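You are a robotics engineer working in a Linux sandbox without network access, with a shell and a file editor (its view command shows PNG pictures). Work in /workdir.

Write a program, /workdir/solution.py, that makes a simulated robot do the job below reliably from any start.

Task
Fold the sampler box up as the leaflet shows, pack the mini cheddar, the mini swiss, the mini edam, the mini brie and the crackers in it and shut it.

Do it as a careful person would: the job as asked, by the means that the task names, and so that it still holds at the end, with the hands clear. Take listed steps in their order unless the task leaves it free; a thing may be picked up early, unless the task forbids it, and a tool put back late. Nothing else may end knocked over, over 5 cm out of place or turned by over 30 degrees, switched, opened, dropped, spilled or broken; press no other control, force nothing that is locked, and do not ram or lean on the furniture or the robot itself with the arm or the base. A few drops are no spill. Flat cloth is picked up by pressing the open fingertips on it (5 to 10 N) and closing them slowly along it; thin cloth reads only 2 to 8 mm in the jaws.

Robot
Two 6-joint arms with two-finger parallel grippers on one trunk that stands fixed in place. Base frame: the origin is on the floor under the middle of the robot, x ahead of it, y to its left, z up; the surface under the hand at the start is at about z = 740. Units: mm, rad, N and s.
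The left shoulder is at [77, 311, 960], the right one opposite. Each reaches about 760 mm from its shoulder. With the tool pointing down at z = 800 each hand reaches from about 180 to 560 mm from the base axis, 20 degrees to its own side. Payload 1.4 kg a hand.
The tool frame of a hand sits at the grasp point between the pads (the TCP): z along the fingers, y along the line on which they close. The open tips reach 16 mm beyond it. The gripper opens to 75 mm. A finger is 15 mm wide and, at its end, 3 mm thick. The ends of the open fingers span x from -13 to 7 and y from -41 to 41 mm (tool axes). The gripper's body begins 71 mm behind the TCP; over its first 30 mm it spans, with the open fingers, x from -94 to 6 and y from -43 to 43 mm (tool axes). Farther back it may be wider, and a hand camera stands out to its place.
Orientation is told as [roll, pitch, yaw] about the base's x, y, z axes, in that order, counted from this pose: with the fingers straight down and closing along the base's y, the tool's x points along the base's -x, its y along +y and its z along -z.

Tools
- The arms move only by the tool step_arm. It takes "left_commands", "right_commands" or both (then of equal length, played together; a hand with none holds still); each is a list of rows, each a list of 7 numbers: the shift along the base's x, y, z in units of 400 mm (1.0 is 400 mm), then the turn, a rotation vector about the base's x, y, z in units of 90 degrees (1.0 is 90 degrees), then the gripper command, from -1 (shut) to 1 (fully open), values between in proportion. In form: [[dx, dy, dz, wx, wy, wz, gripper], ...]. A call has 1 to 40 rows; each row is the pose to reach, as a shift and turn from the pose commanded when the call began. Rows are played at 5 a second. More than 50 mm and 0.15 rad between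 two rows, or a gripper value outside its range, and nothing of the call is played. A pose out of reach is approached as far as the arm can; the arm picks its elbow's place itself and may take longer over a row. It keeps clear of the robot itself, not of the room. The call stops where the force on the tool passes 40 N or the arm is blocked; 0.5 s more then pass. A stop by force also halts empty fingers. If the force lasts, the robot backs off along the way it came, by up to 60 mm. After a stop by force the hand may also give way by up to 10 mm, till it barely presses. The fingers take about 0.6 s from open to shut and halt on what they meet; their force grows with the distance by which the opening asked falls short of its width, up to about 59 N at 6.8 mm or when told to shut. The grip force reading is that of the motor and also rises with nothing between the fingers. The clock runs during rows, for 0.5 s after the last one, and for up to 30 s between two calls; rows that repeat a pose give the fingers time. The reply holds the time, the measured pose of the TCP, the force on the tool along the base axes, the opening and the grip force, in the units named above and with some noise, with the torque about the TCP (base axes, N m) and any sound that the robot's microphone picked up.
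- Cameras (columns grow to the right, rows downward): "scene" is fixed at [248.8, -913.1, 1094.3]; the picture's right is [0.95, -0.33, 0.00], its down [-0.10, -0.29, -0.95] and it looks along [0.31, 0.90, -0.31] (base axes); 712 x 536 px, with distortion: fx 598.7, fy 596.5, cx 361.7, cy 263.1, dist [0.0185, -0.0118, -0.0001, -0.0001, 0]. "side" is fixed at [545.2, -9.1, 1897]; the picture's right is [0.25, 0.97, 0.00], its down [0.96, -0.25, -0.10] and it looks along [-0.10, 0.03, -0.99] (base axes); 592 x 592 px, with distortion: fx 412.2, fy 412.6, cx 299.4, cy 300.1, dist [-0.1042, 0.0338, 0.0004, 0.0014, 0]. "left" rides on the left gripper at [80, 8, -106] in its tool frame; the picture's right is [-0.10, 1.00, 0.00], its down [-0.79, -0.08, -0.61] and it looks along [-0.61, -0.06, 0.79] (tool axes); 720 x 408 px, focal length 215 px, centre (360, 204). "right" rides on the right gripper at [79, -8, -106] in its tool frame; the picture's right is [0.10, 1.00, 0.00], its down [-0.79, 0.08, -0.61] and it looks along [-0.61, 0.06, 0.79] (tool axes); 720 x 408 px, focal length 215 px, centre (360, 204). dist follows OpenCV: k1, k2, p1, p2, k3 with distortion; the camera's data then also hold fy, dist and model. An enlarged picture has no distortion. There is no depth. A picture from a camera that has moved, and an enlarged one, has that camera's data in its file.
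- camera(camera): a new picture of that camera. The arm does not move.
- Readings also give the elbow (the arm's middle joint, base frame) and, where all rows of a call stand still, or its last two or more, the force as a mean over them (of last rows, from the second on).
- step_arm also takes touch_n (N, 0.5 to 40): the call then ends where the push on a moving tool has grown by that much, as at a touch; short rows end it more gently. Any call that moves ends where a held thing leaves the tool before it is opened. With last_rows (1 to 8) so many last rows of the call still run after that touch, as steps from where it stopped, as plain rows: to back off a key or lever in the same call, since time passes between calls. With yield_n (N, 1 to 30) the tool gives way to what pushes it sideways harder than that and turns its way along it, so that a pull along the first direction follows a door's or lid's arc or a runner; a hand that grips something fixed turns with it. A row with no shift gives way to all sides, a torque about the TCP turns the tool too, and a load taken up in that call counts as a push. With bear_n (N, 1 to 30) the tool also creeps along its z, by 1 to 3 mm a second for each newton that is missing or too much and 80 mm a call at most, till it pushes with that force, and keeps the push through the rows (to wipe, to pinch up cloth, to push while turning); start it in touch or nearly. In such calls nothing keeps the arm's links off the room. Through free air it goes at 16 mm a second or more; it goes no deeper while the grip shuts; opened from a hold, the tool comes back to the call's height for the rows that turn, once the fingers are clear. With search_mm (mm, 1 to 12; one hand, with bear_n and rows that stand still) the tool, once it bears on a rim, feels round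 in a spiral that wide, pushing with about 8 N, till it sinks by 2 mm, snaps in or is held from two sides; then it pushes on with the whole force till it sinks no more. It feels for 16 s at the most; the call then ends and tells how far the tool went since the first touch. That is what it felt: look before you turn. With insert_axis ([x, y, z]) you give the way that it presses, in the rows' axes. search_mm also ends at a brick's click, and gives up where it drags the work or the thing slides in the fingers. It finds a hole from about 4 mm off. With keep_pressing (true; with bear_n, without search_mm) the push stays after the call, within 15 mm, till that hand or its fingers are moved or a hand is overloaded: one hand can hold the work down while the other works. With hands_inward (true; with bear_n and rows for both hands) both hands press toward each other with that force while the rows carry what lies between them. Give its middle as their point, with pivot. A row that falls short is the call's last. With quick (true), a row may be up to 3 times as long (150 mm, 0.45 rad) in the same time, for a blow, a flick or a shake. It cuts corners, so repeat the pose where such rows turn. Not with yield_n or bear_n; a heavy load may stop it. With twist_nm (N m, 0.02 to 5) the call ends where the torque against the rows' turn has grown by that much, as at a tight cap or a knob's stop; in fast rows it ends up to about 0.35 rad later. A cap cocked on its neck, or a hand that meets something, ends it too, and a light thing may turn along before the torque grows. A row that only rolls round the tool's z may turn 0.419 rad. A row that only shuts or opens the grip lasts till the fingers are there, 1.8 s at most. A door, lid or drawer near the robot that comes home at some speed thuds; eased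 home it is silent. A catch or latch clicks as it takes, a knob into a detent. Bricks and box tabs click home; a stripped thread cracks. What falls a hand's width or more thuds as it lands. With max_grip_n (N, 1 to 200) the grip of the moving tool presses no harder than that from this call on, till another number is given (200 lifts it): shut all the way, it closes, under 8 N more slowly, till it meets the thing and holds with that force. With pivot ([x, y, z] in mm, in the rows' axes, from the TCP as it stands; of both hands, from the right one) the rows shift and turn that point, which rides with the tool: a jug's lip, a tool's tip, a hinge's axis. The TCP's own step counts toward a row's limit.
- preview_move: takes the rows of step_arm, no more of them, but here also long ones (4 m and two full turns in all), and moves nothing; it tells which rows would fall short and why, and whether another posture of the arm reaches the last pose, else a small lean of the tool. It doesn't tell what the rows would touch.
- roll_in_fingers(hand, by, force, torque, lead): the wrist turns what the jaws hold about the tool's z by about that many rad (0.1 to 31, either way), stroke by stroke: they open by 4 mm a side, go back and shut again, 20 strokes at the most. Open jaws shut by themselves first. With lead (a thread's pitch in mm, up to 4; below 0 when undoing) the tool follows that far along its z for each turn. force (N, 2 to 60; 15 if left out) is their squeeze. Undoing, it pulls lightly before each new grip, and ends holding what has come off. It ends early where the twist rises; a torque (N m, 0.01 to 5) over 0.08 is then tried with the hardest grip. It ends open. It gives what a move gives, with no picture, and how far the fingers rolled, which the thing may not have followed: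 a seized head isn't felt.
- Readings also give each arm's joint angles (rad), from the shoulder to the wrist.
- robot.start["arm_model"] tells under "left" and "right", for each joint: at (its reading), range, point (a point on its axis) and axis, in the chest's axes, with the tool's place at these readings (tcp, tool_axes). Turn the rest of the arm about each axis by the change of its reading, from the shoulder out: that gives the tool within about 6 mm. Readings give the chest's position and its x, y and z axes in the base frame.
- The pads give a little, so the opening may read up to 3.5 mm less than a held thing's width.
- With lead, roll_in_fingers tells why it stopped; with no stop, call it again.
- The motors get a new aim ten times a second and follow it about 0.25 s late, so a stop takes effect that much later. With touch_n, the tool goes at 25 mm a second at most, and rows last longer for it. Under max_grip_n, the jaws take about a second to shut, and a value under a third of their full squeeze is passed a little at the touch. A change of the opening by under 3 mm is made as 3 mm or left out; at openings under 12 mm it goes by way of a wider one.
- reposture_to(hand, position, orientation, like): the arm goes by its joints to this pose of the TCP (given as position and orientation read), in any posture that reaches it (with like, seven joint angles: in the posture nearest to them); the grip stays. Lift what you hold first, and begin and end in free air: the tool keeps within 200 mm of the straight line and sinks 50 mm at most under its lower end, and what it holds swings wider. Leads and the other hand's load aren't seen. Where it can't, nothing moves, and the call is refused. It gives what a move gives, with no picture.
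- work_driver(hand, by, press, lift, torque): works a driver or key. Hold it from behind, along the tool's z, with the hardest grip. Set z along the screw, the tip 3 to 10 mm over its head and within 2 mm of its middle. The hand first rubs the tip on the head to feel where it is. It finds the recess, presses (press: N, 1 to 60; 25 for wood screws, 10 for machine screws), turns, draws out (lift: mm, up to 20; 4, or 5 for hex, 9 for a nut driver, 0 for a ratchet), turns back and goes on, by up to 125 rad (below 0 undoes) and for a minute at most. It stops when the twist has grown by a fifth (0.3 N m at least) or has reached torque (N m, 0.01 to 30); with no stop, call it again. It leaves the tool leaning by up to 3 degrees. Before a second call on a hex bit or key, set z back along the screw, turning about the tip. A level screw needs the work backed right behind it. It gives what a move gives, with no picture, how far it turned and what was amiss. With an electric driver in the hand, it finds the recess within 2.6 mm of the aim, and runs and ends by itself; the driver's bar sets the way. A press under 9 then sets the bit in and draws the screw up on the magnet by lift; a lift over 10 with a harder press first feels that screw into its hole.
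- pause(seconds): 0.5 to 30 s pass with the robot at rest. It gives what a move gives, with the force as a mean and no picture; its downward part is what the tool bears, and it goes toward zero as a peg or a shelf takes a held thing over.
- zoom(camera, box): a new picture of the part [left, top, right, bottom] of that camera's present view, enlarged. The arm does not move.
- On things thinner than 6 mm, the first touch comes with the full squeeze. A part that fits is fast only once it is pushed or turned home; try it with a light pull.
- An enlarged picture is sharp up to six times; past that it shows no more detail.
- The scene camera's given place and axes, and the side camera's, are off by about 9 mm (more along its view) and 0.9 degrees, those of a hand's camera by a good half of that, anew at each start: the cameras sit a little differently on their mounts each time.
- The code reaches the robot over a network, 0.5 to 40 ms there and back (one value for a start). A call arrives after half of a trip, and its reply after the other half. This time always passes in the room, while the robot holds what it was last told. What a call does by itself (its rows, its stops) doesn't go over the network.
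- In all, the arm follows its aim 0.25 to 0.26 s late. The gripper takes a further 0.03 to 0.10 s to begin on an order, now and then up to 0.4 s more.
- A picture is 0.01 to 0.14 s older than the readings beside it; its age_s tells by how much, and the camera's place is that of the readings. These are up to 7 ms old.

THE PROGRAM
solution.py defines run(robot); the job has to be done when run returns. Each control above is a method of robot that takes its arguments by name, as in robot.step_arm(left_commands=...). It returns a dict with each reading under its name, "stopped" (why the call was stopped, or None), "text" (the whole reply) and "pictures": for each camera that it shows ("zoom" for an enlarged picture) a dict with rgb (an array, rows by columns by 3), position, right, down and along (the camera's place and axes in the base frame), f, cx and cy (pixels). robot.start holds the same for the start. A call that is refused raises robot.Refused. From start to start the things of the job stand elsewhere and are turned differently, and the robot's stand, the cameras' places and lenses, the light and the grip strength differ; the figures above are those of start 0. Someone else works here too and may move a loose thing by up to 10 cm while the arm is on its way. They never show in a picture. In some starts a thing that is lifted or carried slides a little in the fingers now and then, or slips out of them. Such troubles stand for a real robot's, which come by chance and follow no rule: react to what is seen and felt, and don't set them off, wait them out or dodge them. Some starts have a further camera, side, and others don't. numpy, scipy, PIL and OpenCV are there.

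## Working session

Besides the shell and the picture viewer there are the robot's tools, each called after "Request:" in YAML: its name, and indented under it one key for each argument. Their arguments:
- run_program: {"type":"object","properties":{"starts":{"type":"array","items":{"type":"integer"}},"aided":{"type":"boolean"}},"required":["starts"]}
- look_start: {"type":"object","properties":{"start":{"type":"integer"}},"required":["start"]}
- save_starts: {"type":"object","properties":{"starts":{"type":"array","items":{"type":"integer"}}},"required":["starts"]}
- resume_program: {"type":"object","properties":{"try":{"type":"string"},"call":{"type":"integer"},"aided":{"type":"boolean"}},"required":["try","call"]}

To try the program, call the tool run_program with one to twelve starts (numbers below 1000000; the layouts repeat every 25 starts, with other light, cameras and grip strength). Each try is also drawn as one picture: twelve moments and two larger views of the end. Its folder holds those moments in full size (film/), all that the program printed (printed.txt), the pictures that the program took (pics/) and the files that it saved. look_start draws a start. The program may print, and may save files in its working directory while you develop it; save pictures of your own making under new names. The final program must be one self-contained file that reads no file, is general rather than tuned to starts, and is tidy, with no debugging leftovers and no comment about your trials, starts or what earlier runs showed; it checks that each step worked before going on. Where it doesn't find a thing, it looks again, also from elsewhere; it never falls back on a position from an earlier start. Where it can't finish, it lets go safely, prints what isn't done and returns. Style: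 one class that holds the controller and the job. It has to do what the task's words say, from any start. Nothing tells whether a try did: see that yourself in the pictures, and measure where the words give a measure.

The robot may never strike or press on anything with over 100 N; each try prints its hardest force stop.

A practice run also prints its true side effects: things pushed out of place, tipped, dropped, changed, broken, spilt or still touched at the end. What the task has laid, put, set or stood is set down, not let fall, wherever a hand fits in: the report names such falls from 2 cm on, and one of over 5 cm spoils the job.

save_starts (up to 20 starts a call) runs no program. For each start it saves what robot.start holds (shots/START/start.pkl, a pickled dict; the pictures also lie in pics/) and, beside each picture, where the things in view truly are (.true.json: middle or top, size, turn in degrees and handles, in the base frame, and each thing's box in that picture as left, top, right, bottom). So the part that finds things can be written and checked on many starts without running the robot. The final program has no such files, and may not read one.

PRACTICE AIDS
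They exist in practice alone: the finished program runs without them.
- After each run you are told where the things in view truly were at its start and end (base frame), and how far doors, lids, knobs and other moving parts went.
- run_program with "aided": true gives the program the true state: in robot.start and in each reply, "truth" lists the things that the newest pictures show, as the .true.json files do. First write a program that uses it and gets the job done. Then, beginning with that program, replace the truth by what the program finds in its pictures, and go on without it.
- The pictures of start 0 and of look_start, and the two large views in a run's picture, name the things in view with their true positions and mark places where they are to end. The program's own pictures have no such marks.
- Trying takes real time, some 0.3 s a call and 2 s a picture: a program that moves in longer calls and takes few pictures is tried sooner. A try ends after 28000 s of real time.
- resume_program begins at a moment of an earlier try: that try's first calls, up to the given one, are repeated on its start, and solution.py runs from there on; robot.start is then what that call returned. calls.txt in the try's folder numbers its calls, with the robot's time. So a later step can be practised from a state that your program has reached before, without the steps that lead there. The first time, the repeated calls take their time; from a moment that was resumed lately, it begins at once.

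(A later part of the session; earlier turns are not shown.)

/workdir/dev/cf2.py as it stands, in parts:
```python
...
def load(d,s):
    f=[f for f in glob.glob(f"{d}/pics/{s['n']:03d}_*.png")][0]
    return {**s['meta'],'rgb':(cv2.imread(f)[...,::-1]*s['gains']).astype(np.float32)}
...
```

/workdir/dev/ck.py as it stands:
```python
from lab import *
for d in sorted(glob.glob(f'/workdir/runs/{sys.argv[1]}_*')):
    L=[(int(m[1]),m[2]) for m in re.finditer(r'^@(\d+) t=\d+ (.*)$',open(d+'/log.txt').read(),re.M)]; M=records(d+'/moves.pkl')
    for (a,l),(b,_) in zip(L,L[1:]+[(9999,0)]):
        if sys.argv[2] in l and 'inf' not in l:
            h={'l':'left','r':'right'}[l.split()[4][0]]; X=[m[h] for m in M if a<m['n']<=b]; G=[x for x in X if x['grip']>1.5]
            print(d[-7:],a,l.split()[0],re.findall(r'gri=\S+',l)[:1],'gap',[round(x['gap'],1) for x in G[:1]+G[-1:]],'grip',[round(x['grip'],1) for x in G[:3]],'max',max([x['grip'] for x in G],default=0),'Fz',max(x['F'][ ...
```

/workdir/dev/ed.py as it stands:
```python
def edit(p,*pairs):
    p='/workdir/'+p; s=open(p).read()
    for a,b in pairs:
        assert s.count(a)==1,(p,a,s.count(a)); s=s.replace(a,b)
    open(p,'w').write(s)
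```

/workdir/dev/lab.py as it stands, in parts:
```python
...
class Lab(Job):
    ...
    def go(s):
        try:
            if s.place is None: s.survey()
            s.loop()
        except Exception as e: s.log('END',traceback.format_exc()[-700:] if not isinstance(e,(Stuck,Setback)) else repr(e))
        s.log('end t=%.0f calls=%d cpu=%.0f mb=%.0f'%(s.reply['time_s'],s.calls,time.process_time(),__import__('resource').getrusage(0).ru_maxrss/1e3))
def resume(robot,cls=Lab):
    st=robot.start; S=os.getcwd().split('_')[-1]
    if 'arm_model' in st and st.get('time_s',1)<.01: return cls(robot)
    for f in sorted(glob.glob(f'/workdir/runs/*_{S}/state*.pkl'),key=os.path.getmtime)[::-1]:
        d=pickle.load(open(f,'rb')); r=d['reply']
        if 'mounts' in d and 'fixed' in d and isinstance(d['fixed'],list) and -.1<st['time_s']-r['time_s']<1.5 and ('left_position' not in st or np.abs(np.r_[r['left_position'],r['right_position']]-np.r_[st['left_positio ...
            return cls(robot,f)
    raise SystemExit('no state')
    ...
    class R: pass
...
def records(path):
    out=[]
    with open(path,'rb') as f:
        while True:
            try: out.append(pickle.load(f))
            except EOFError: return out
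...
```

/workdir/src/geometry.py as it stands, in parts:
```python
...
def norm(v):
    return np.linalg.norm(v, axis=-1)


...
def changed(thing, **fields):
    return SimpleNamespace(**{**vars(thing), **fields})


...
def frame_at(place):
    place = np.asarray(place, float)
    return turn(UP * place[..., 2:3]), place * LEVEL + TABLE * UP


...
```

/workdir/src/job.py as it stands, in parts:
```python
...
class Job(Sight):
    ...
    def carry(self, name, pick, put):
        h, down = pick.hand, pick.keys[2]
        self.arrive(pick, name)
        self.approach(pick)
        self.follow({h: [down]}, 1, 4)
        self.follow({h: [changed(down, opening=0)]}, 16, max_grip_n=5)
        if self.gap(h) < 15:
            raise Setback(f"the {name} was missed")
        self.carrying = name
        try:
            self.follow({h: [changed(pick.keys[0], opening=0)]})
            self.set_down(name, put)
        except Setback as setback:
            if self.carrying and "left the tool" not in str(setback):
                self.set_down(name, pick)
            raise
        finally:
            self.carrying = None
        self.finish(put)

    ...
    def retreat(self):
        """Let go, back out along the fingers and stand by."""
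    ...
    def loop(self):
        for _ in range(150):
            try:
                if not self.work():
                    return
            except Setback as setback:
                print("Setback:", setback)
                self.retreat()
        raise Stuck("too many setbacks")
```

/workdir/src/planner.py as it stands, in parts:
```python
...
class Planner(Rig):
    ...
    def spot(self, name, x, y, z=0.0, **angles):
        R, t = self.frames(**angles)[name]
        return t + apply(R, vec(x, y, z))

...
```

```bash
cd /workdir/dev; for it in edam swiss brie cheddar; do python ck.py 095 $it | grep -v 'gap \[\]' | grep -v fetch | sed "s/^/$it /" | cut -c1-130 | sed 's/np.float64//g'; done
```

```text
edam _start1 1986 pack ['gri=[-1_15]'] gap [40.6, 40.6] grip [6.0, 6.0, 5.9] max 6.3 Fz 4.6 tip z [5. 7.]
edam start10 2001 pack ['gri=[_1_15]'] gap [43.8, 43.8] grip [7.6, 7.6, 7.5] max 8.1 Fz 1.3 tip z [4. 7.]
edam start12 2190 pack ['gri=[_1_15]'] gap [43.5, 42.8] grip [6.5, 6.0, 2.8] max 6.5 Fz 2.2 tip z [4. 5.]
edam _start2 2025 pack ['gri=[-1_15]'] gap [39.6, 0.0] grip [9.3, 9.2, 6.1] max 9.3 Fz 1.6 tip z [  5. 269.]
edam _start2 2058 pack ['gri=[_1_15]'] gap [43.7, 43.7] grip [6.3, 6.3, 6.4] max 6.4 Fz 3.2 tip z [5. 7.]
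edam _start4 986 move ['gri=[-1_15]'] gap [38.4, 38.4] grip [7.2, 6.8, 7.0] max 7.5 Fz 4.0 tip z [8. 4.]
edam _start4 2649 pack ['gri=[_1_15]'] gap [44.6, 44.6] grip [7.0, 7.2, 7.3] max 7.4 Fz 1.4 tip z [5. 6.]
edam _start6 1790 pack ['gri=[_1_15]'] gap [42.2, 42.2] grip [6.7, 6.3, 6.6] max 6.7 Fz 1.8 tip z [4. 5.]
edam _start7 749 move ['gri=[1_0]'] gap [43.5, 43.5] grip [4.5, 4.6] max 4.6 Fz 1.7 tip z [ 7. 68.]
edam _start7 1897 pack ['gri=[_1_15]'] gap [44.1, 44.1] grip [6.5, 6.6, 6.8] max 7.2 Fz 1.6 tip z [9. 7.]
edam _start8 754 move ['gri=[1_0]'] gap [46.4, 46.4] grip [6.7, 6.8, 6.2] max 6.8 Fz 2.3 tip z [5. 6.]
edam _start8 1999 pack ['gri=[_1_15]'] gap [43.7, 43.3] grip [6.4, 6.0, 4.8] max 6.4 Fz 1.7 tip z [ 7. 11.]
swiss _start0 191 move ['gri=[1_0]'] gap [46.4, 46.4] grip [7.3, 6.7, 6.8] max 7.3 Fz 1.9 tip z [5. 4.]
swiss _start1 191 move ['gri=[1_0]'] gap [44.8, 44.8] grip [8.4, 8.5, 8.5] max 8.7 Fz 1.1 tip z [7. 6.]
swiss _start1 2035 pack ['gri=[_1_15]'] gap [42.7, 42.7] grip [4.6, 5.1, 4.8] max 5.7 Fz 1.4 tip z [6. 5.]
swiss start10 409 move ['gri=[_-1_-15]'] gap [38.0, 38.0] grip [7.7, 7.8, 7.4] max 7.8 Fz 2.5 tip z [7. 5.]
swiss start10 2050 pack ['gri=[-1__0]'] gap [40.6, 40.6] grip [7.4, 7.0, 6.9] max 7.9 Fz 2.0 tip z [ 4. 11.]
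swiss start12 234 move ['gri=[_-1_-15]'] gap [40.5, 40.5] grip [6.6, 6.7, 6.9] max 6.9 Fz 3.7 tip z [5. 3.]
swiss start12 2231 pack ['gri=[-1__0]'] gap [40.5, 40.5] grip [6.7, 6.1] max 6.7 Fz 3.9 tip z [ 5. 69.]
swiss _start2 733 move ['gri=[_1_28]'] gap [42.0, 41.8] grip [7.3, 7.3, 7.0] max 7.6 Fz 1.9 tip z [4. 4.]
swiss _start2 2101 pack ['gri=[_1_28]'] gap [43.0, 43.0] grip [6.8, 6.4, 6.6] max 7.1 Fz 3.6 tip z [4. 6.]
swiss _start4 2698 pack ['gri=[-1__0]'] gap [39.7, 39.7] grip [6.9, 7.1, 6.7] max 7.2 Fz 1.2 tip z [ 6. 12.]
swiss _start6 1835 pack ['gri=[_1_28]'] gap [42.6, 42.6] grip [8.0, 7.5, 7.2] max 8.0 Fz 1.9 tip z [6. 8.]
swiss _start7 1946 pack ['gri=[_1_28]'] gap [44.3, 44.3] grip [6.9, 6.3, 6.5] max 7.2 Fz 2.1 tip z [7. 7.]
swiss _start7 2086 pack ['gri=[-1__0]'] gap [39.9, 39.9] grip [5.4, 5.8, 6.5] max 6.7 Fz 1.7 tip z [7. 6.]
swiss _start8 2048 pack ['gri=[_1_28]'] gap [42.6, 0.0] grip [5.8, 6.1, 20.6] max 20.6 Fz 1.9 tip z [  7. 260.]
brie _start0 797 move ['gri=[-1_15]'] gap [42.1, 42.1] grip [7.3, 6.5, 7.0] max 7.3 Fz 3.9 tip z [5. 6.]
brie _start1 2107 move ['gri=[-1__0]'] gap [40.6, 40.6] grip [4.6, 4.8, 4.4] max 5.0 Fz 2.0 tip z [9. 6.]
brie _start1 2154 pack ['gri=[_1_15]'] gap [46.5, 46.2] grip [6.8, 6.5, 6.4] max 6.9 Fz 5.4 tip z [5. 6.]
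brie start10 2095 pack ['gri=[_1_15]'] gap [46.4, 46.2] grip [3.0, 2.8] max 3.0 Fz 1.1 tip z [ 4. 57.]
brie start10 2134 pack ['gri=[_1_15]'] gap [47.0, 47.0] grip [7.2, 7.4, 7.1] max 7.6 Fz 1.7 tip z [5. 5.]
brie start11 721 move ['gri=[-1__0]'] gap [41.8, 41.8] grip [4.4, 3.6, 3.7] max 4.4 Fz 4.3 tip z [5. 4.]
brie start11 832 move ['gri=[1_0]'] gap [48.1, 48.1] grip [7.6, 7.0, 7.2] max 7.6 Fz 1.9 tip z [7. 5.]
brie _start2 2182 move ['gri=[-1_47]'] gap [46.3, 0.0] grip [3.6, 45.3] max 45.3 Fz 4.0 tip z [ 4. 73.]
brie _start2 2211 move ['gri=[-1_47]'] gap [41.5, 41.5] grip [6.9, 7.4, 6.9] max 7.4 Fz 2.4 tip z [11. 11.]
brie _start2 2252 pack ['gri=[-1__0]'] gap [39.8, 39.8] grip [6.9, 7.6, 7.1] max 7.6 Fz 3.7 tip z [7. 9.]
brie _start4 2747 move ['gri=[-1__0]'] gap [41.4, 41.4] grip [7.9, 7.7, 7.3] max 7.9 Fz 4.4 tip z [5. 3.]
brie _start4 2786 pack ['gri=[_1_15]'] gap [44.6, 44.6] grip [6.4, 6.4, 6.7] max 6.7 Fz 4.3 tip z [6. 7.]
brie _start6 1903 move ['gri=[_-1_-30]'] gap [43.8, 43.5] grip [3.7, 3.3, 4.7] max 4.9 Fz 3.1 tip z [6. 6.]
brie _start6 1950 pack ['gri=[-1__0]'] gap [42.6, 42.6] grip [6.5, 6.1, 6.9] max 7.1 Fz 3.8 tip z [3. 9.]
brie _start7 2133 move ['gri=[_1_38]'] gap [44.9, 44.9] grip [6.5, 6.5, 6.3] max 6.5 Fz 2.6 tip z [7. 6.]
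brie _start7 2180 pack ['gri=[_1_15]'] gap [46.7, 46.7] grip [5.0, 4.7] max 5.0 Fz 1.5 tip z [ 4. 65.]
brie _start7 2244 pack ['gri=[_1_15]'] gap [44.4, 0.0] grip [5.8, 5.4, 8.3] max 8.3 Fz 1.6 tip z [  5. 272.]
cheddar _start0 222 move ['gri=[-1__0]'] gap [40.3, 40.3] grip [4.6, 4.7, 4.5] max 4.8 Fz 1.6 tip z [6. 2.]
cheddar _start1 2201 pack ['gri=[1_0]'] gap [39.9, 39.9] grip [5.9, 5.6, 6.3] max 6.3 Fz 2.6 tip z [6. 8.]
cheddar _start2 2293 pack ['gri=[1_0]'] gap [40.1, 39.8] grip [6.3, 6.8, 5.8] max 6.8 Fz 1.7 tip z [4. 7.]
cheddar _start4 591 move ['gri=[__1_-15]'] gap [39.9, 39.9] grip [6.3, 6.6, 5.9] max 6.6 Fz 3.7 tip z [7. 5.]
cheddar _start4 2829 pack ['gri=[-1__0]'] gap [40.1, 39.9] grip [7.4, 7.2] max 7.4 Fz 2.9 tip z [ 6. 69.]
cheddar _start6 1997 pack ['gri=[-1__0]'] gap [40.0, 40.0] grip [3.0, 5.6, 5.7] max 5.8 Fz 1.7 tip z [5. 5.]
```

```bash
cd /workdir/dev
cat mv.py; python - <<'E'
import json,glob
t=json.load(open(glob.glob('/workdir/shots/3/pics/*side.true.json')[0]))
for x in (t if isinstance(t,list) else t.get('things',t)):
    if 'sampler box ' not in x['name']: print(x)
import collections
S=collections.defaultdict(set)
for f in glob.glob('/workdir/shots/*/pics/*side.true.json'):
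    t=json.load(open(f))
    for x in (t if isinstance(t,list) else t.get('things',t)):
        if 'size' in x and 'sampler' not in x['name']: S[x['name']].add(tuple(round(v) for v in x['size']))
print(dict(S))
E
```

```text
import sys; sys.path.insert(0,'/workdir/dev')
from lab import *
run,h,a,b=sys.argv[1],sys.argv[2],int(sys.argv[3]),int(sys.argv[4])
d=sorted(glob.glob(f'/workdir/runs/{run}*'),key=len)[0]
c=offline(sorted(glob.glob(d+'/state*.pkl'),key=os.path.getmtime)[-1])
for m in records(d+'/moves.pkl'):
    if a<=m['n']<=b:
        A,o=frame_at(m['place']); x=m[h]; arm=c.arms[h]; q=x['q']+arm.offset+FLEX_PER_NM*gravity_torque(arm,x['q'])
        p,R=x['pose'] if 'pose' in x else forward(arm,q)[:2]; tips=[(p+R@[0,s*x['gap']/2,15]-o)@A for s in (1,-1)]
        i=lambda v:','.join('%.0f'%u for u in v); print(m['n'],*map(i,tips),'z',i(100*R[:,2]@A),'F',i(x['F']@A),'push',i(x['push'][:3]@A),'trim',i(10*np.degrees(x['trim'])),'gap %.0f'%x['gap'])
{'name': 'sampler box', 'centre': [441.0, -62.0, 741.0], 'size': [193.0, 203.0, 3.0], 'yaw': -166.0, 'tilt': 0, 'foot_top_z': [740.0, 743.0], 'box': [228, 299, 354, 418]}
{'name': 'mini cheddar', 'centre': [425.0, 234.0, 751.0], 'size': [66.0, 40.0, 22.0], 'yaw': -41.0, 'tilt': 0, 'foot_top_z': [740.0, 762.0], 'box': [172, 424, 195, 457]}
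{'name': 'mini swiss', 'centre': [297.0, -288.0, 751.0], 'size': [75.0, 48.0, 22.0], 'yaw': -74.0, 'tilt': 0, 'foot_top_z': [740.0, 762.0], 'box': [401, 328, 429, 360]}
{'name': 'mini edam', 'centre': [635.0, 233.0, 751.0], 'size': [75.0, 48.0, 22.0], 'yaw': -65.0, 'tilt': 0, 'foot_top_z': [740.0, 762.0], 'box': [120, 347, 149, 381]}
{'name': 'mini brie', 'centre': [505.0, 339.0, 751.0], 'size': [75.0, 50.0, 22.0], 'yaw': -116.0, 'tilt': 0, 'foot_top_z': [740.0, 762.0], 'box': [103, 425, 140, 449]}
{'name': 'crackers', 'centre': [574.0, -518.0, 751.0], 'size': [75.0, 42.0, 22.0], 'yaw': -179.0, 'tilt': 0, 'foot_top_z': [740.0, 762.0], 'box': [391, 191, 425, 219]}
{'mini cheddar': {(66, 40, 22)}, 'mini swiss': {(75, 48, 22)}, 'mini edam': {(75, 48, 22)}, 'mini brie': {(75, 50, 22)}, 'crackers': {(75, 42, 22)}, 'toothpick pot': {(40, 40, 64)}, 'tasting sign': {(60, 3, 70)}, 'sign rest': {(80, 44, 18)}}
```

```bash
cd /workdir/dev; sed -n 1,144p ../src/geometry.py
```

```text
import re
from contextlib import suppress
from copy import copy
from functools import partial
from itertools import combinations, islice, product
from types import SimpleNamespace

import cv2
import numpy as np
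from scipy.optimize import least_squares
from scipy.spatial.transform import Rotation

HANDS = ("left", "right")
OTHER = {"left": "right", "right": "left"}
TABLE = 740.0
AHEAD, ACROSS, UP = np.eye(3)
LEVEL = np.array([1.0, 1.0, 0.0])
rad = np.radians


class Setback(Exception):
    """A step did not go as planned."""


class Moved(Setback):
    """The work is not where it was last seen."""


class Stuck(Exception):
    """The job cannot be finished."""


# ------------------------------------------------------------------ vectors
# Where a batch is worked on at once, a number becomes a column (n, 1) and a vector an array (n, 3).


def vec(*parts):
    return np.concatenate(np.broadcast_arrays(*map(np.atleast_1d, parts)), -1).astype(float)


def dot(a, b):
    return np.sum(a * b, -1, keepdims=True)


def norm(v):
    return np.linalg.norm(v, axis=-1)


def unit(v):
    return v / np.maximum(norm(v), 1e-12)[..., None]


def sin(degrees):
    return np.sin(rad(degrees))


def cos(degrees):
    return np.cos(rad(degrees))


def wrapped(angle):
    return (angle + np.pi) % (2 * np.pi) - np.pi


def ramp(value, low, high):
    return np.clip((value - low) / (high - low), 0, 1)


def turn(v):
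    return Rotation.from_rotvec(np.reshape(v, (-1, 3))).as_matrix().reshape(*np.shape(v), 3)


def turn_of(R):
    return Rotation.from_matrix(R).as_rotvec()


def running_turns(R):
    """Rotation vectors of a smooth sequence of rotations, without a jump at half a turn."""
    turns = turn_of(R)
    for i in range(1, len(turns)):
        if norm(turns[i] - turns[i - 1]) > np.pi:
            turns[i] -= 2 * np.pi * unit(turns[i])
    return turns


def apply(R, v):
    return (R @ np.asarray(v, float)[..., None])[..., 0]


def nearest_rotation(M):
    u, _, vt = np.linalg.svd(M)
    return u @ vt


def angle_about(axis, a, b):
    return np.arctan2(dot(axis, np.cross(a, b)), dot(a, b) - dot(a, axis) * dot(b, axis))


def changed(thing, **fields):
    return SimpleNamespace(**{**vars(thing), **fields})


# ------------------------------------------------------------------ the box and the goods
# A place is (x, y, yaw) on the table. In the box's own frame, x runs across it and y toward the lid.

CARD = 3.0
ITEM_HEIGHT = 22.0
LEAFLET = SimpleNamespace(width=427.0, length=275.0, slope=53.0)


def mirrored(outline, sx, sy=1):
    points = [(sx * x, sy * y) for x, y in outline]
    return points if sx * sy > 0 else points[::-1]


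def symmetric(half):
    return half + mirrored(half, -1)


def blank_panels():
    """The panels of the flat blank, each with its parent, a point and the axis of its crease, and its outline."""
    side = [(96.5, -98.2), (149.8, -98.2), (149.8, 98.2), (96.5, 98.2)]
    ear = [(99.7, 98.2), (147.7, 98.2), (147.7, 138.6), (137.5, 158.2), (99.7, 158.2)]
    wing = [(91.8, 161.2), (100.5, 162.8), (109.5, 168.3), (118.8, 178.5), (127.5, 191.5),
            (136.8, 210), (136.8, 322.5), (91.8, 341.2)]
    inner = [(35.3, -212.6), (39, -215.7), (68, -215.7), (71.7, -212.6), (90.5, -212.6), (93.7, -161.3)]
    panels = {
        "base": (None, (0, 0), (0, 0), symmetric([(96.5, -101.6), (96.5, 101.5)])),
        "front": ("base", (0, -101.6), (-1, 0), symmetric([(98, -154.7), (98, -101.6)])),
        "top": ("front", (0, -154.7), (-1, 0), symmetric([(93.7, -161.3), (94, -154.7)])),
        "inner": ("top", (0, -161.3), (-1, 0), symmetric(inner)),
        "back": ("base", (0, 101.5), (1, 0), symmetric([(96.5, 101.5), (96.5, 154.4)])),
        "lid": ("back", (0, 154.4), (1, 0), symmetric([(92.5, 154.4), (92.5, 347.5)])),
        "flap": ("lid", (0, 347.5), (1, 0), symmetric([(87.3, 347.5), (75.2, 392)])),
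    }
    for s, tag in ((1, "+"), (-1, "-")):
        panels["side" + tag] = ("base", (96.5 * s, 0), (0, -s), mirrored(side, s))
        panels["front ear" + tag] = ("side" + tag, (0, -98.2), (-1, 0), mirrored(ear, s, -1))
        panels["back ear" + tag] = ("side" + tag, (0, 98.2), (1, 0), mirrored(ear, s))
        panels["wing" + tag] = ("lid", (91.8 * s, 0), (0, -s), mirrored(wing, s))
    return {name: SimpleNamespace(parent=parent, point=vec(*point, 0), axis=vec(*axis, 0), out=np.cross(UP, vec(*axis, 0)),
                                  outline=np.array(outline, np.float32))
            for name, (parent, point, axis, outline) in panels.items()}
```

```bash
cd /workdir/dev; python - <<'E'
import json,glob,collections
S=collections.defaultdict(dict)
for f in glob.glob('/workdir/shots/*/pics/*.true.json'):
    t=json.load(open(f)); n=int(f.split('/')[3])
    for x in (t if isinstance(t,list) else t.get('things',t)):
        if not any(k in x['name'] for k in ('sampler','mini','crackers')): S[x['name']][n]=tuple(round(v) for v in x.get('centre',[]))
for k,v in S.items(): print(k,sorted(v.items()))
E
sed -n 145,432p ../src/geometry.py | sed -n '17,290p'
```

```text
toothpick pot [(15, (240, -850, 772)), (23, (340, -900, 772)), (117, (340, -850, 772))]
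tasting sign [(15, (324, -860, 781)), (23, (424, -910, 781)), (117, (424, -860, 781))]
sign rest [(117, (425, -860, 749))]
ITEMS = {"crackers": cuboid(75, 42), "edam": wedge(46), "swiss": wedge(46), "brie": wedge(48), "cheddar": cuboid(66, 40)}


def frame_at(place):
    place = np.asarray(place, float)
    return turn(UP * place[..., 2:3]), place * LEVEL + TABLE * UP


def seen_from(frame, place):
    return (place - frame) @ turn(UP * frame[2])


def placed_on(frame, spot):
    return frame + turn(UP * frame[2]) @ spot


def panel_frames(place, angles):
    """Axes and origin of each panel's mid-plane for crease angles in degrees."""
    axes, origin = frame_at(place)
    frames = {"base": (axes, origin + UP * CARD / 2)}
    for name in CREASES:
        panel = PANELS[name]
        R, t = frames[panel.parent]
        axes = R @ turn(panel.axis * rad(angles[name]))
        frames[name] = (axes, t + (R - axes) @ panel.point)
    return frames


def subtree(name):
    return [name] + [n for child in CREASES if PANELS[child].parent == name for n in subtree(child)]


def rest_angle(folded):
    """The angle to which a crease springs back."""
    return max(0.0, 0.59 * (folded - 10))


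# A block is a cuboid: (axes, middle, half sizes).


def panel_block(name, frame):
    low, high = PANELS[name].outline.min(0), PANELS[name].outline.max(0)
    return frame[0], frame[1] + frame[0] @ np.r_[(low + high) / 2, 0], np.r_[(high - low) / 2, CARD / 2]


def item_blocks(name, place, margin=1.0):
    (axes, origin), outline = frame_at(place), ITEMS[name].outline
    cuts = np.linspace(outline[:, 0].min(), outline[:, 0].max(), 2 if len(outline) == 4 else 6)
    edge = np.array(sorted(map(tuple, outline[outline[:, 1] > 0])))
    return [(axes, origin + axes[:, 0] * (a + b) / 2 + UP * ITEM_HEIGHT / 2,
             np.r_[(b - a) / 2, np.interp([a, (a + b) / 2, b], *edge.T).max(), ITEM_HEIGHT / 2] + margin)
            for a, b in zip(cuts, cuts[1:])]


def leaflet_block(place):
    axes, foot = frame_at(place)
    axes = axes @ turn(-ACROSS * rad(LEAFLET.slope))
    return axes, foot + axes @ [LEAFLET.length / 2, 0, -28], vec(LEAFLET.length / 2, LEAFLET.width / 2, 28) + 4


def block_room(block, centres, radii=0.0):
    """Free room between each ball and a block."""
    axes, middle, half = block
    x, y, z = np.moveaxis(np.abs((centres - middle[..., None, :]) @ axes) - half, -1, 0)
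    outside = np.sqrt(np.maximum(x, 0) ** 2 + np.maximum(y, 0) ** 2 + np.maximum(z, 0) ** 2)
    return outside + np.minimum(np.maximum(np.maximum(x, y), z), 0) - radii


# ------------------------------------------------------------------ the arms

DOWN = np.diag([-1.0, 1.0, -1.0])
JOINTS = [0, 1, 3, 4, 5, 6]
TIP = 15.0
LEAST_BEND = 0.2

# The joints' servos: gain (N m / rad), dead band of friction and its growth with load, flex and play.
GAIN = np.array([80.0, 80.0, 80.0, 10.0, 10.0, 10.0])
BAND = rad([0.38, 0.52, 0.95, 0.78, 0.72, 0.80])
BAND_PER_NM = rad([0.0, 0.10, 0.0, 0.4, 0.6, 0.0])
FLEX_PER_NM = rad([0.06, 0.05, 0.07, 0.6, 0.5, 0.5])
PLAY = rad([0.18, 0.07, 0.03, 0.08, 0.12, 0.11])
HURRY = np.array([0, 0, 0, 0.6, 0.6, 0.6])
STAND_LEAN = rad(-0.8)


def arm_from(model, chest):
    points, axes = np.array(model["point"])[JOINTS] + chest, unit(np.array(model["axis"])[JOINTS])
    return SimpleNamespace(at=np.array(model["at"])[JOINTS], range=np.array(model["range"])[JOINTS], points=points, axes=axes,
                           tcp=np.array(model["tcp"]) + chest, tool=nearest_rotation(np.array(model["tool_axes"]).T),
                           wrist=points[4] + axes[4] * ((points[5] - points[4]) @ axes[4]),
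                           offset=np.zeros(6), stand=(np.eye(3), np.zeros(3)))


def forward(arm, q):
    """Tool place and axes, joint points and joint axes for joint angles of shape (..., 6)."""
    steps = turn((q - arm.at)[..., None] * arm.axes)
    R, t = np.broadcast_to(arm.stand[0], q.shape[:-1] + (3, 3)), arm.stand[1]
    points, axes = [], []
    for i in range(6):
        points.append(R @ arm.points[i] + t)
        axes.append(R @ arm.axes[i])
        R = R @ steps[..., i, :, :]
        t = points[-1] - R @ arm.points[i]
    return R @ arm.tcp + t, R @ arm.tool, np.stack(points, -2), np.stack(axes, -2)


def inverse(arm, p, R):
    """Elbow-up joint angles for poses of the tool, and how far (rad) each stays inside the arm's limits."""
    p, R = (p - arm.stand[1]) @ arm.stand[0], arm.stand[0].T @ R
    normal, foot = arm.axes[1], arm.points[0]
    radial = np.cross(normal, UP)
    wrist = p + R @ (arm.tool.T @ (arm.wrist - arm.tcp))
    swing = angle_about(UP, radial, wrist - foot)
    back = turn(-swing * UP)
    wrist, rest = apply(back, wrist - foot) + foot, back @ R @ arm.tool.T
    tilt_axis = unit(np.cross(normal, rest @ arm.axes[5])) * np.sign(np.cross(normal, arm.axes[5]) @ arm.axes[4])
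    pitch = angle_about(normal, arm.axes[4], tilt_axis)
    rest = turn(-pitch * normal) @ rest
    tilt = angle_about(arm.axes[4], arm.axes[5], rest @ arm.axes[5])
    rest = turn(-tilt * arm.axes[4]) @ rest
    roll = angle_about(arm.axes[5], arm.tool[:, 0], rest @ arm.tool[:, 0])

    def flat(v):
        return dot(v, radial) - 1j * dot(v, UP)

    upper, fore = flat(arm.points[2] - arm.points[1]), flat(arm.points[3] - arm.points[2])
    goal = flat(wrist - arm.points[1]) - flat(arm.wrist - arm.points[3]) * np.exp(1j * pitch)
    cosine = (abs(goal) ** 2 - abs(upper) ** 2 - abs(fore) ** 2) / (2 * abs(upper) * abs(fore))
    bend = np.arccos(np.clip(cosine, -1, 1))
    elbow = np.maximum(bend, LEAST_BEND) - np.angle(fore / upper)
    shoulder = np.angle(goal / (upper + fore * np.exp(1j * elbow)))
    middle = arm.range.mean(1)
    q = middle + wrapped(arm.at + vec(swing * arm.axes[0][2], shoulder, elbow, pitch - shoulder - elbow, tilt, roll) - middle)
    return q, np.minimum(joint_room(arm, q), np.where(cosine < 1, bend - LEAST_BEND, 1 - LEAST_BEND - cosine)[..., 0])


def joint_room(arm, q):
    return np.minimum(q - arm.range[:, 0], arm.range[:, 1] - q).min(-1)


def gravity_torque(arm, q):
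    p, R, points, axes = forward(arm, q)
    masses = ((1, (points[..., 1, :] + points[..., 2, :]) / 2, 1.47), (2, (points[..., 2, :] + points[..., 3, :]) / 2, 0.98),
              (3, (points[..., 3, :] + points[..., 4, :]) / 2, 0.47), (4, points[..., 5, :], 0.40),
              (5, p + R @ vec(-35, 0, -90), 0.70))
    lever = np.cross(UP, axes)
    return sum(-9.81e-3 * kg * np.sum(lever * (centre[..., None, :] - points), -1) * (np.arange(6) <= link)
               for link, centre, kg in masses)


def push_offsets(arm, q, pushes):
    """How far the joint commands must lead for the tool to give a force (N) and a torque about the TCP (N mm)."""
    p, _, points, axes = forward(arm, q)
    torques = np.cross(p[..., None, :] - points, pushes[..., None, :3]) + pushes[..., None, 3:]
    return np.sum(axes * torques, -1) / 1000 * (1 / GAIN + FLEX_PER_NM)


def finger_balls(side):
    """Balls (x, y, z, radius, side) in the tool's frame that fill a shut finger."""
    balls = []
    for z in (14, 8, 1, -8, -19, -32, -52):
        r, heel = 1.5 + 0.15 * (15 - z), np.interp(z, [-44, -35, -20, 0, 16], [-95, -62, -40, -20, -7])
        balls += [(x, side * r, z, r, side) for x in np.linspace(heel + r, 7 - r, int((7 - heel) / max(2 * r, 8)) + 1)]
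    return balls


HAND_BALLS = np.array(finger_balls(1) + finger_balls(-1) + [(x, y, -78, 22, 0) for x in (-75, -45, -15) for y in (-22, 22)]
                      + [(-45, 0, z, 32, 0) for z in (-110, -145, -180)]
                      + [(15, 0, -122, 12, 0), (45, 0, -122, 12, 0), (87, 0, -117, 22, 0)])
IS_TIP = HAND_BALLS[:, 2] > 0
GUARD_BALLS = np.array([(-45, 0, -166, 35), (-45, 0, -125, 35), (80, 0, -110, 18)]
                       + [(x, y, -80, 30) for x in (-70, -18) for y in (-20, 20)]
                       + [(-5, y, z, 22) for y in (-20, 20) for z in (0, -40)], float)
CHEST = (np.eye(3), vec(-13, 0, 847.5), vec(197, 430, 57.5))


def hand_balls(p, R, gap):
    """Centres (..., n, 3) and radii of balls that fill the hand."""
    local = HAND_BALLS[:, :3] + (gap * HAND_BALLS[:, 4] / 2)[..., None] * ACROSS
    return p[..., None, :] + local @ np.swapaxes(R, -1, -2), HAND_BALLS[:, 3]


def arm_balls(arm, q):
    """Balls that cover the arm and half the room that it keeps from the other one."""
    p, R, points, axes = forward(arm, q)
    normal, wrist = axes[..., 1, :], points[..., 4, :]
    shoulder, elbow, fore = (points[..., i, :] - normal * dot(points[..., i, :] - wrist, normal) for i in (1, 2, 3))
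    crook = elbow + 30 * np.cross(unit(fore - elbow), normal)
    links = ([(shoulder + u * (elbow - shoulder), 56) for u in (0.5, 0.7, 0.85)] + [(elbow, 68), (fore, 54), (wrist, 48)]
             + [(crook + u * (fore - crook), 45) for u in np.arange(0.15, 0.95, 0.15)] + [((fore + wrist) / 2, 48)])
    hand = p[..., None, :] + GUARD_BALLS[:, :3] @ np.swapaxes(R, -1, -2)
    return np.concatenate([np.stack([c for c, _ in links], -2), hand], -2), np.r_[[r for _, r in links], GUARD_BALLS[:, 3]]


def apart(first, second):
    """Free room between two sets of balls."""
    (a, a_radii), (b, b_radii) = first, second
    squares = dot(a, a) + np.swapaxes(dot(b, b), -1, -2) - 2 * a @ np.swapaxes(b, -1, -2)
    return (np.sqrt(np.maximum(squares, 0)) - (a_radii[:, None] + b_radii)).min((-1, -2))


def chest_room(balls):
    return block_room(CHEST, *balls)[..., 3:].min(-1)


# ------------------------------------------------------------------ strokes
# A stroke is a list of keys. A key's angles are those that the box's creases have when the hand is there.


def key(tip, R, gap, push=0.0, step=6.0, touch=(0, 0), angles=None, couple=0.0, opening=None):
    """A pose on a stroke: the spot touch (tool x, finger -1, 0 or 1) of the fingertips is at tip and pushes."""
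    offset, push = vec(touch[0], touch[1] * gap / 2, TIP), push * np.ones(3)
    wrench = np.concatenate(np.broadcast_arrays(push, np.cross(apply(R, offset), push) + couple), -1)
    return SimpleNamespace(tip=tip, R=R, offset=offset, push=wrench, gap=gap, opening=gap if opening is None else opening,
                           step=step, angles=angles or {})


def key_row(k, i):
    """One key, or several, out of a batch."""
    def row(value):
        return value if np.ndim(value) < 2 else value[i, 0] if np.ndim(i) == 0 and value.shape[1] == 1 else value[i]

    fields = {name: row(value) for name, value in vars(k).items() if name not in ("R", "angles")}
    return SimpleNamespace(**fields, R=k.R[i] if k.R.ndim > 2 else k.R, angles={name: row(a) for name, a in k.angles.items()})


def raised(k, height, shift=0.0, step=18.0):
    return changed(k, tip=k.tip + height * UP + shift, step=step)


def pushing(k, share):
    return changed(k, push=share * k.push)


def hand_axes(closing, lean=0.0, pitch=0.0, flip=1, skew=0.0):
    """Tool axes with the finger flip on the side closing, the hand leaning to that side and pitched to its camera."""
    closing = apply(turn(UP * rad(skew)), unit(closing * LEVEL))
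    along = np.cross(UP, closing)
    upright = np.stack(np.broadcast_arrays(flip * along, flip * closing, -UP), -1)
    return turn(along * rad(lean)) @ upright @ turn(-ACROSS * rad(pitch))


def low_corner(pitch):
    """The tool x of the fingertips' lowest spot."""
    return np.interp(pitch, [-4, 4], [-5, 5.5])


def spread(values, weight=0.0, best=0.0):
    """Choices with their costs."""
    return {v: weight * abs(v - best) for v in values}


def merit(margin):
    return 4 * np.minimum(margin, 1) + 0.5 * np.clip(margin - 1, 0, 1.5)


def plan_of(strokes=(), margin=-np.inf, cost=0.0):
    """Strokes that go together; a margin of 1 is enough."""
    return SimpleNamespace(strokes=strokes, margin=margin, score=merit(margin) - cost)


def best_plan(plans):
    return max(plans, key=lambda plan: plan.score, default=plan_of())


def best_alone(strokes):
    return best_plan(plan_of([s], s.margin, s.cost) for s in strokes)


def step(label, home, plan, action):
    """A step of the job: home is where the box best lies for it, and plan gives the strokes for action."""
    return SimpleNamespace(label=label, home=home, plan=plan, action=action)
```

```bash
cd /workdir/dev; echo start1 left; python mv.py 095_start1 left 2340 2392 | cut -c1-120 | sed 's/trim [^ ]* //'; echo start6 left; python mv.py 095_start6 left 2105 2160 | sed 's/trim [^ ]* //'
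```

```text
start1 left
2341 45,-109,132 45,-42,167 z -25,45,-86 F -1,-1,1 push 0,0,0 gap 75
2343 44,-103,124 45,-37,159 z -26,46,-85 F -1,-0,1 push 0,0,0 gap 75
2345 45,-109,113 46,-44,149 z -26,47,-85 F -1,1,2 push 0,0,0 gap 75
2347 43,-117,104 44,-52,140 z -26,46,-85 F 0,1,2 push 0,0,0 gap 75
2349 44,-115,105 45,-49,141 z -25,47,-85 F 0,-1,2 push 0,0,0 gap 75
2351 44,-115,105 45,-49,141 z -25,47,-85 F 1,0,2 push 0,0,0 gap 75
2353 44,-115,104 45,-49,141 z -25,47,-85 F 0,1,1 push 0,0,0 gap 75
2355 44,-115,104 45,-49,141 z -25,47,-85 F 0,1,2 push 0,0,0 gap 75
2357 44,-115,104 45,-49,141 z -25,47,-84 F 0,1,2 push 0,0,0 gap 75
2359 44,-115,104 45,-49,141 z -25,47,-84 F 0,1,1 push 0,0,0 gap 75
2361 44,-115,104 45,-49,140 z -25,47,-84 F 0,1,2 push 0,0,0 gap 75
2363 48,-123,121 48,-50,135 z -25,18,-95 F 3,-1,1 push 0,0,0 gap 75
2365 47,-126,145 47,-51,136 z -26,-11,-96 F 2,-1,-1 push 0,0,0 gap 75
2367 44,-113,136 44,-54,139 z -26,4,-97 F -2,2,1 push 0,0,0 gap 60
2369 44,-102,129 44,-56,137 z -26,15,-96 F -2,1,0 push 0,0,0 gap 47
2371 46,-96,123 46,-45,131 z -25,15,-96 F -0,-1,2 push -0,1,-1 gap 51
2373 46,-88,116 46,-32,125 z -26,17,-95 F -0,-2,2 push -0,2,-1 gap 57
2375 45,-77,106 45,-22,119 z -26,21,-94 F 0,-3,4 push -0,3,-0 gap 57
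2377 44,-80,93 45,-26,109 z -26,29,-92 F 1,-3,2 push -0,3,-0 gap 57
2379 44,-83,82 44,-30,102 z -25,33,-91 F 1,-2,2 push 0,3,0 gap 57
2381 44,-86,74 44,-37,95 z -25,38,-89 F 1,-2,2 push 0,3,0 gap 54
2383 43,-86,66 44,-40,88 z -26,42,-87 F 1,-1,3 push -0,3,0 gap 51
2385 45,-99,66 46,-39,86 z -26,30,-92 F 0,1,0 push -0,1,0 gap 63
2387 48,-131,73 47,-57,81 z -25,9,-96 F 2,1,0 push 0,0,0 gap 75
2389 50,-136,42 49,-63,57 z -23,19,-95 F -1,-0,2 push 0,0,-3 gap 75
2391 50,-135,28 48,-63,50 z -24,28,-93 F 1,-1,10 push 0,0,-7 gap 75
start6 left
2106 -50,-105,122 -50,-38,157 z 0,47,-88 F 1,-0,-2 push 0,0,0 gap 75
2108 -51,-111,113 -51,-45,149 z 0,47,-88 F -1,-0,1 push 0,0,0 gap 75
2110 -52,-118,106 -51,-52,141 z -1,47,-88 F 0,1,1 push 0,0,0 gap 75
2112 -50,-116,106 -50,-50,142 z -0,47,-88 F 1,1,2 push 0,0,0 gap 75
2114 -50,-116,106 -50,-50,141 z -0,47,-88 F -0,1,2 push 0,0,0 gap 75
2116 -50,-116,106 -50,-50,141 z -0,47,-88 F -1,1,2 push 0,0,0 gap 75
2118 -50,-116,105 -50,-50,141 z 0,48,-88 F 1,0,1 push 0,0,0 gap 75
2120 -50,-116,105 -50,-50,141 z 0,47,-88 F 0,0,1 push 0,0,0 gap 75
2122 -50,-116,105 -50,-50,141 z 0,47,-88 F 0,0,2 push 0,0,0 gap 75
2124 -50,-116,105 -50,-50,141 z 0,48,-88 F 0,1,1 push 0,0,0 gap 75
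2126 -50,-116,105 -50,-50,141 z 0,48,-88 F 1,-1,2 push 0,0,0 gap 75
2128 -50,-116,105 -50,-50,140 z 0,48,-88 F 0,2,0 push 0,0,0 gap 75
2130 -50,-116,105 -50,-50,140 z 0,48,-88 F 0,1,2 push 0,0,0 gap 75
2132 -51,-120,124 -50,-47,139 z -1,20,-98 F 4,-1,-0 push 0,0,0 gap 75
2134 -50,-125,144 -50,-51,135 z -0,-12,-99 F 5,-2,-1 push 0,0,0 gap 75
2136 -48,-115,134 -49,-53,137 z 1,4,-100 F -4,2,1 push 0,0,0 gap 62
2138 -48,-101,125 -49,-54,132 z 1,16,-99 F -2,1,0 push 0,0,0 gap 47
2140 -46,-96,117 -46,-44,125 z 2,15,-99 F 2,-2,2 push -0,1,-1 gap 52
2142 -47,-88,115 -47,-33,124 z 1,17,-98 F 3,-3,2 push -0,2,-1 gap 56
2144 -48,-83,111 -48,-29,122 z 1,19,-98 F 0,-2,2 push -0,2,-1 gap 56
2146 -48,-78,106 -48,-20,119 z 1,22,-98 F 0,-3,3 push -0,3,-0 gap 59
2148 -51,-79,93 -50,-23,110 z -0,28,-96 F -3,-0,1 push -0,3,-0 gap 59
2150 -53,-80,79 -52,-25,100 z -1,36,-93 F -2,-1,0 push -0,3,0 gap 58
2152 -53,-79,72 -53,-30,95 z -1,41,-91 F -2,-0,1 push 0,3,0 gap 54
2154 -54,-80,66 -54,-36,89 z -1,46,-89 F -2,1,1 push 0,3,0 gap 51
2156 -54,-106,70 -54,-43,88 z -1,26,-96 F 3,-0,1 push 0,1,0 gap 66
2158 -53,-127,79 -53,-52,88 z -1,13,-99 F 3,0,3 push 0,0,0 gap 75
2160 -55,-119,64 -56,-48,86 z -1,30,-95 F -2,-1,17 push 0,0,-3 gap 75
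```

```bash
cd /workdir/dev; cat > sh.py <<'E'
"""Both hands' fingertips in the box frame; only rows where the hand's command changed."""
from lab import *
run,a,b=sys.argv[1],int(sys.argv[2]),int(sys.argv[3]); last={}
for m in records(f'/workdir/runs/{run}/moves.pkl'):
    if a<=m['n']<=b:
        A,o=frame_at(m['place']); out=[]
        for h in HANDS:
            x=m[h]; p,R=x['pose']; tips=[(p+R@[0,s*x['gap']/2,15]-o)@A for s in ((1,-1) if x['gap']>5 else (0,))]
            i=lambda v:','.join('%.0f'%u for u in v)
            if h not in last or norm(tips[0]-last[h][0])>1.5 or norm(x['F']-last[h][1])>3:
                out+=[h[0].upper(),*map(i,tips),'F',i(x['F']@A)]+(['push',i(x['push'][:3]@A)] if x['push'].any() else []); last[h]=(tips[0],x['F'])
        if out: print(m['n'],*out)
E
python sh.py 095_start6 2040 2170 | cut -c1-110; echo; python sh.py 095_start1 2281 2400 | grep ' R ' | sed 's/L .* R /R /'
```

```text
2040 L 124,-392,258 140,-347,263 F -1,0,2 R 137,378,272 122,426,266 F -0,-0,0
2050 L 70,-136,82 F 1,-1,0 R 135,378,272 120,426,266 F -0,-0,0
2053 L 64,-134,67 F -0,-0,1
2055 L 61,-118,38 F 0,-1,1
2057 L 62,-120,41 F -2,0,-1
2059 L 64,-112,40 F -1,-0,-1
2061 L 62,-106,38 F -2,-2,-1
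2063 L 61,-108,38 F -2,-1,-2 R 52,302,202 55,341,138 F 1,-2,0
2066 R 60,280,174 60,323,113 F -1,2,0
2068 R 55,268,157 54,311,96 F 1,1,1
2070 R 56,270,158 56,313,96 F -1,1,1
2074 R 58,228,205 57,271,144 F -2,2,0
2076 R 59,189,240 60,232,179 F -1,1,-1
2078 R 56,142,271 56,185,209 F -1,1,-0
2080 R 57,89,283 57,132,222 F -1,1,-2
2082 R 60,36,283 60,79,222 F 2,2,-1
2084 R 58,-9,273 58,33,212 F 2,2,1
2086 R 55,-40,256 55,3,195 F 3,3,0
2088 R 58,-68,234 57,-25,173 F 1,3,1
2090 R 59,-90,205 58,-47,144 F 0,0,1
2092 L 62,-158,101 F 0,1,-2 R 56,-87,208 57,-45,146 F -0,2,1
2094 L -53,-109,177 -48,-43,211 F 4,-1,-0
2096 L -48,-112,150 -48,-46,185 F -1,-1,1
2098 L -49,-106,132 -49,-40,167 F 1,0,1
2100 L -52,-103,123 -52,-37,158 F 0,-1,1
2102 L -49,-105,119 -49,-39,154 F -3,1,0
2104 L -50,-105,121 -50,-38,156 F -1,-0,-1
2108 L -51,-111,113 -51,-45,149 F -1,-0,1
2110 L -52,-118,106 -51,-52,141 F 0,1,1
2112 L -50,-116,106 -50,-50,142 F 1,1,2
2114 R 70,-52,236 70,-9,174 F -2,-2,-0
2116 R -65,177,92 -48,175,94 F 2,-1,1
2118 R -46,134,67 F 0,0,0
2120 R -50,117,37 F 1,0,1
2122 R -51,120,41 F 2,-0,1
2124 R -52,122,41 F 0,-1,0
2126 R -49,120,41 F 0,-0,-0
2128 R -47,109,41 F -1,1,1
2130 L -50,-116,105 -50,-50,140 F 0,1,2 R -51,105,41 F -1,1,0
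2132 L -51,-120,124 -50,-47,139 F 4,-1,-0 R -51,107,41 F -1,0,-0
2134 L -50,-125,144 -50,-51,135 F 5,-2,-1
2136 L -48,-115,134 -49,-53,137 F -4,2,1
2138 L -48,-101,125 -49,-54,132 F -2,1,0
2140 L -46,-96,117 -46,-44,125 F 2,-2,2 push -0,1,-1 R -50,105,40 F 0,3,0 push -0,-2,0
2142 L -47,-88,115 -47,-33,124 F 3,-3,2 push -0,2,-1
2144 L -48,-83,111 -48,-29,122 F 0,-2,2 push -0,2,-1
2146 L -48,-78,106 -48,-20,119 F 0,-3,3 push -0,3,-0
2148 L -51,-79,93 -50,-23,110 F -3,-0,1 push -0,3,-0
2150 L -53,-80,79 -52,-25,100 F -2,-1,0 push -0,3,0
2152 L -53,-79,72 -53,-30,95 F -2,-0,1 push 0,3,0
2154 L -54,-80,66 -54,-36,89 F -2,1,1 push 0,3,0 R -50,104,41 F 1,1,0 push 0,-3,0
2156 L -54,-106,70 -54,-43,88 F 3,-0,1 push 0,1,0 R -51,108,40 F 0,-1,-0
2158 L -53,-127,79 -53,-52,88 F 3,0,3 R -50,104,41 F -1,0,0
2160 L -55,-119,64 -56,-48,86 F -2,-1,17 push 0,0,-3
2162 L -53,-115,55 -54,-47,86 F -0,-3,24 push 0,0,-7
2164 L -54,-113,60 -55,-45,90 F -1,-4,17
2166 L -46,-135,80 -47,-62,100 F 0,-1,-0
2168 L -46,-136,74 -46,-64,93 F 0,-0,-1 R -53,159,99 F 0,-1,-2
2170 L 112,-405,265 137,-335,270 F -2,0,2 R -54,154,94 F -0,-0,-0

2281 R 73,398,270 49,443,264 F -0,0,-0
2291 R 80,397,270 57,441,264 F -0,0,-0
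2310 R -70,294,177 -67,346,123 F 3,-1,-0
2313 R -62,278,158 -61,331,105 F -0,-1,0
2315 R -62,263,138 -63,316,85 F 1,0,1
2317 R -60,223,186 -60,276,133 F 1,-0,-1
2319 R -61,183,228 -61,236,175 F 0,1,-2
2321 R -60,136,257 -60,190,205 F 0,-0,-2
2323 R -60,85,274 -59,139,221 F 4,1,-2
2325 R -60,31,275 -60,84,222 F 4,2,-1
2327 R -59,-17,265 -59,36,212 F 2,3,0
2329 R -62,-50,248 -62,2,195 F 4,3,-0
2331 R -60,-79,224 -61,-26,171 F 3,3,0
2333 R -60,-102,199 -61,-49,145 F 1,4,1
2335 R -63,-99,202 -63,-47,149 F 1,2,1
2347 R -63,-101,202 -64,-48,148 F 1,1,-0
2351 R -65,-65,236 -66,-12,182 F -2,-2,-1
2353 R 65,161,93 91,175,77 F -2,-0,-2
2355 R 48,129,62 53,133,57 F -0,1,1
2357 R 51,118,40 F 2,1,1
2359 R 50,112,42 F 1,-0,1
2361 R 50,104,40 F 1,2,1
2363 R 49,106,41 F -1,-0,0
2371 R 52,105,40 F -0,2,-1 push 0,-2,0
2381 R 50,106,41 F 1,3,-0 push 0,-3,0
2387 R 49,107,41 F -0,-0,-0
2397 R 48,160,100 F 0,-0,-1
2399 R 48,155,96 F 1,-1,-1
```

```bash
cd /workdir; cat > solution.py <<'E'
import sys; sys.path.insert(0,'/workdir/dev')
from lab import *
def run(robot):
    c=resume(robot,Watch); c.watch=('shut',); c.chunk=3; c.cams=('scene',); c.names=('back','lid','flap','wing+','wing-'); c.span=150
    c.around=lambda s: s.spot('base',0,-20,60)
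    n=c.calls; c.stop_after=lambda s: s.calls>n+20
    c.go()
E
sed -i 's/print("Setback:", setback)/self.report(setback)/' src/job.py; python - <<'E'
import sys; sys.path.insert(0,'/workdir/dev')
from ed import edit
edit('src/job.py',("self.report(setback)\n                self.retreat()","self.retreat()"),("except Setback as setback:\n                self.retreat()","except Setback:\n                self.retreat()"))
E
tail -12 src/job.py
```

```text
            self.loop()
        except (Setback, Stuck) as reason:
            print("Not done:", reason)

    def loop(self):
        for _ in range(150):
            try:
                if not self.work():
                    return
            except Setback:
                self.retreat()
        raise Stuck("too many setbacks")
```

Request:
resume_program:
  try: "095_start6"
  call: 2040
  aided: true

```text
start 6: the program ran to its end; ended at 1695 s after 168 calls; force stops 0; side effects: none; picture: runs/096_start6/film.png
truly, at the start (base frame, mm): sampler box middle [442.0, 147.0, 741.0], turned 154.0 degrees; mini cheddar middle [364.0, 462.0, 751.0], turned 111.0 degrees; sampler box inside top [441.0, 145.0, 743.0], turned 154.0 degrees; mini swiss middle [462.0, -409.0, 751.0], turned -56.0 degrees; mini edam middle [636.0, 353.0, 751.0], turned -84.0 degrees; mini brie middle [582.0, 525.0, 751.0], turned 88.0 degrees; crackers middle [637.0, -453.0, 751.0], turned -138.0 degrees; sampler box right front ear middle [386.0, 315.0, 741.0], turned to -0.0 degrees (shut 90.0, open 0.0); sampler box right side middle [331.0, 200.0, 741.0], turned to 0.0 degrees (shut 90.0, open 0.0); sampler box right lid wing middle [230.0, -34.0, 741.0], turned to 0.0 degrees (shut 90.0, open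 0.0); sampler box lid middle [334.0, -80.0, 741.0], turned to 0.0 degrees (shut 90.0, open 0.0); sampler box right back ear middle [276.0, 85.0, 741.0], turned to 0.0 degrees (shut 90.0, open 0.0); sampler box front wall middle [498.0, 262.0, 741.0], turned to -0.0 degrees (shut 90.0, open 0.0); sampler box back wall middle [387.0, 31.0, 741.0], turned to -0.0 degrees (shut 90.0, open 0.0); sampler box wall top middle [511.0, 289.0, 741.0], turned to -0.0 degrees (shut 90.0, open 0.0); sampler box inner wall middle [523.0, 316.0, 741.0], turned to -0.0 degrees (shut 90.0, open 0.0)
truly, at the end (base frame, mm): sampler box middle [405.0, 24.0, 741.0], turned -179.0 degrees; mini cheddar middle [413.0, 22.0, 754.0], turned -179.0 degrees; sampler box inside top [406.0, 22.0, 743.0], turned -179.0 degrees; mini swiss middle [445.0, 70.0, 754.0], turned 1.0 degrees; mini edam middle [446.0, -25.0, 754.0], turned 1.0 degrees; mini brie middle [364.0, 68.0, 754.0], turned -179.0 degrees; crackers middle [361.0, -31.0, 754.0], turned -178.0 degrees; sampler box right lid wing middle [315.0, -78.0, 877.0], turned to 87.9 degrees (shut 90.0, open 0.0); sampler box lid middle [408.0, -97.0, 877.0], turned to 50.2 degrees (shut 90.0, open 0.0); sampler box lid flap middle [408.0, -61.0, 981.0], turned to 55.5 degrees (shut 90.0, open 0.0); sampler box wall top middle [403.0, 122.0, 795.0], turned to 80.6 degrees (shut 90.0, open 0.0); sampler box right front ear middle [335.0, 120.0, 768.0], turned to 89.6 degrees (shut 90.0, open 0.0); sampler box front wall middle [403.0, 125.0, 768.0], turned to 89.5 degrees (shut 90.0, open 0.0); sampler box inner wall middle [403.0, 118.0, 770.0], turned to 98.5 degrees (shut 90.0, open 0.0); sampler box right back ear middle [340.0, -78.0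, 768.0], turned to 86.6 degrees (shut 90.0, open 0.0); sampler box left lid wing middle [498.0, -73.0, 877.0], turned to 95.0 degrees (shut 90.0, open 0.0)
truly, parts that move: sampler box right front ear turns from 90 (shut) to 0 (open) degrees: -0 at the start, -46.2 to 172 on the way, 89.6 at the end; sampler box right side turns from 90 (shut) to 0 (open) degrees: 0 at the start, 0 to 152.5 on the way, 89.1 at the end; sampler box right lid wing turns from 90 (shut) to 0 (open) degrees: 0 at the start, 0 to 172 on the way, 87.9 at the end; sampler box lid turns from 90 (shut) to 0 (open) degrees: 0 at the start, -1.9 to 86.7 on the way, 50.2 at the end; sampler box right back ear turns from 90 (shut) to 0 (open) degrees: 0 at the start, -46.2 to 171.1 on the way, 86.6 at the end; sampler box front wall turns from 90 (shut) to 0 (open) degrees: -0 at the start, -0.1 to 92.8 on the way, 89.5 at the end; sampler box back wall turns from 90 (shut) to 0 (open) degrees: -0 at the start, -0.3 to 90.6 on the way, 49.1 at the end; sampler box wall top turns from 90 (shut) to 0 (open) degrees: -0 at the start, -0.3 to 101.4 on the way, 80.6 at the end
[ WARN:0@2025.713] global loadsave.cpp:1063 imwrite_ Unsupported depth image for selected encoder is fallbacked to CV_8U.
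```

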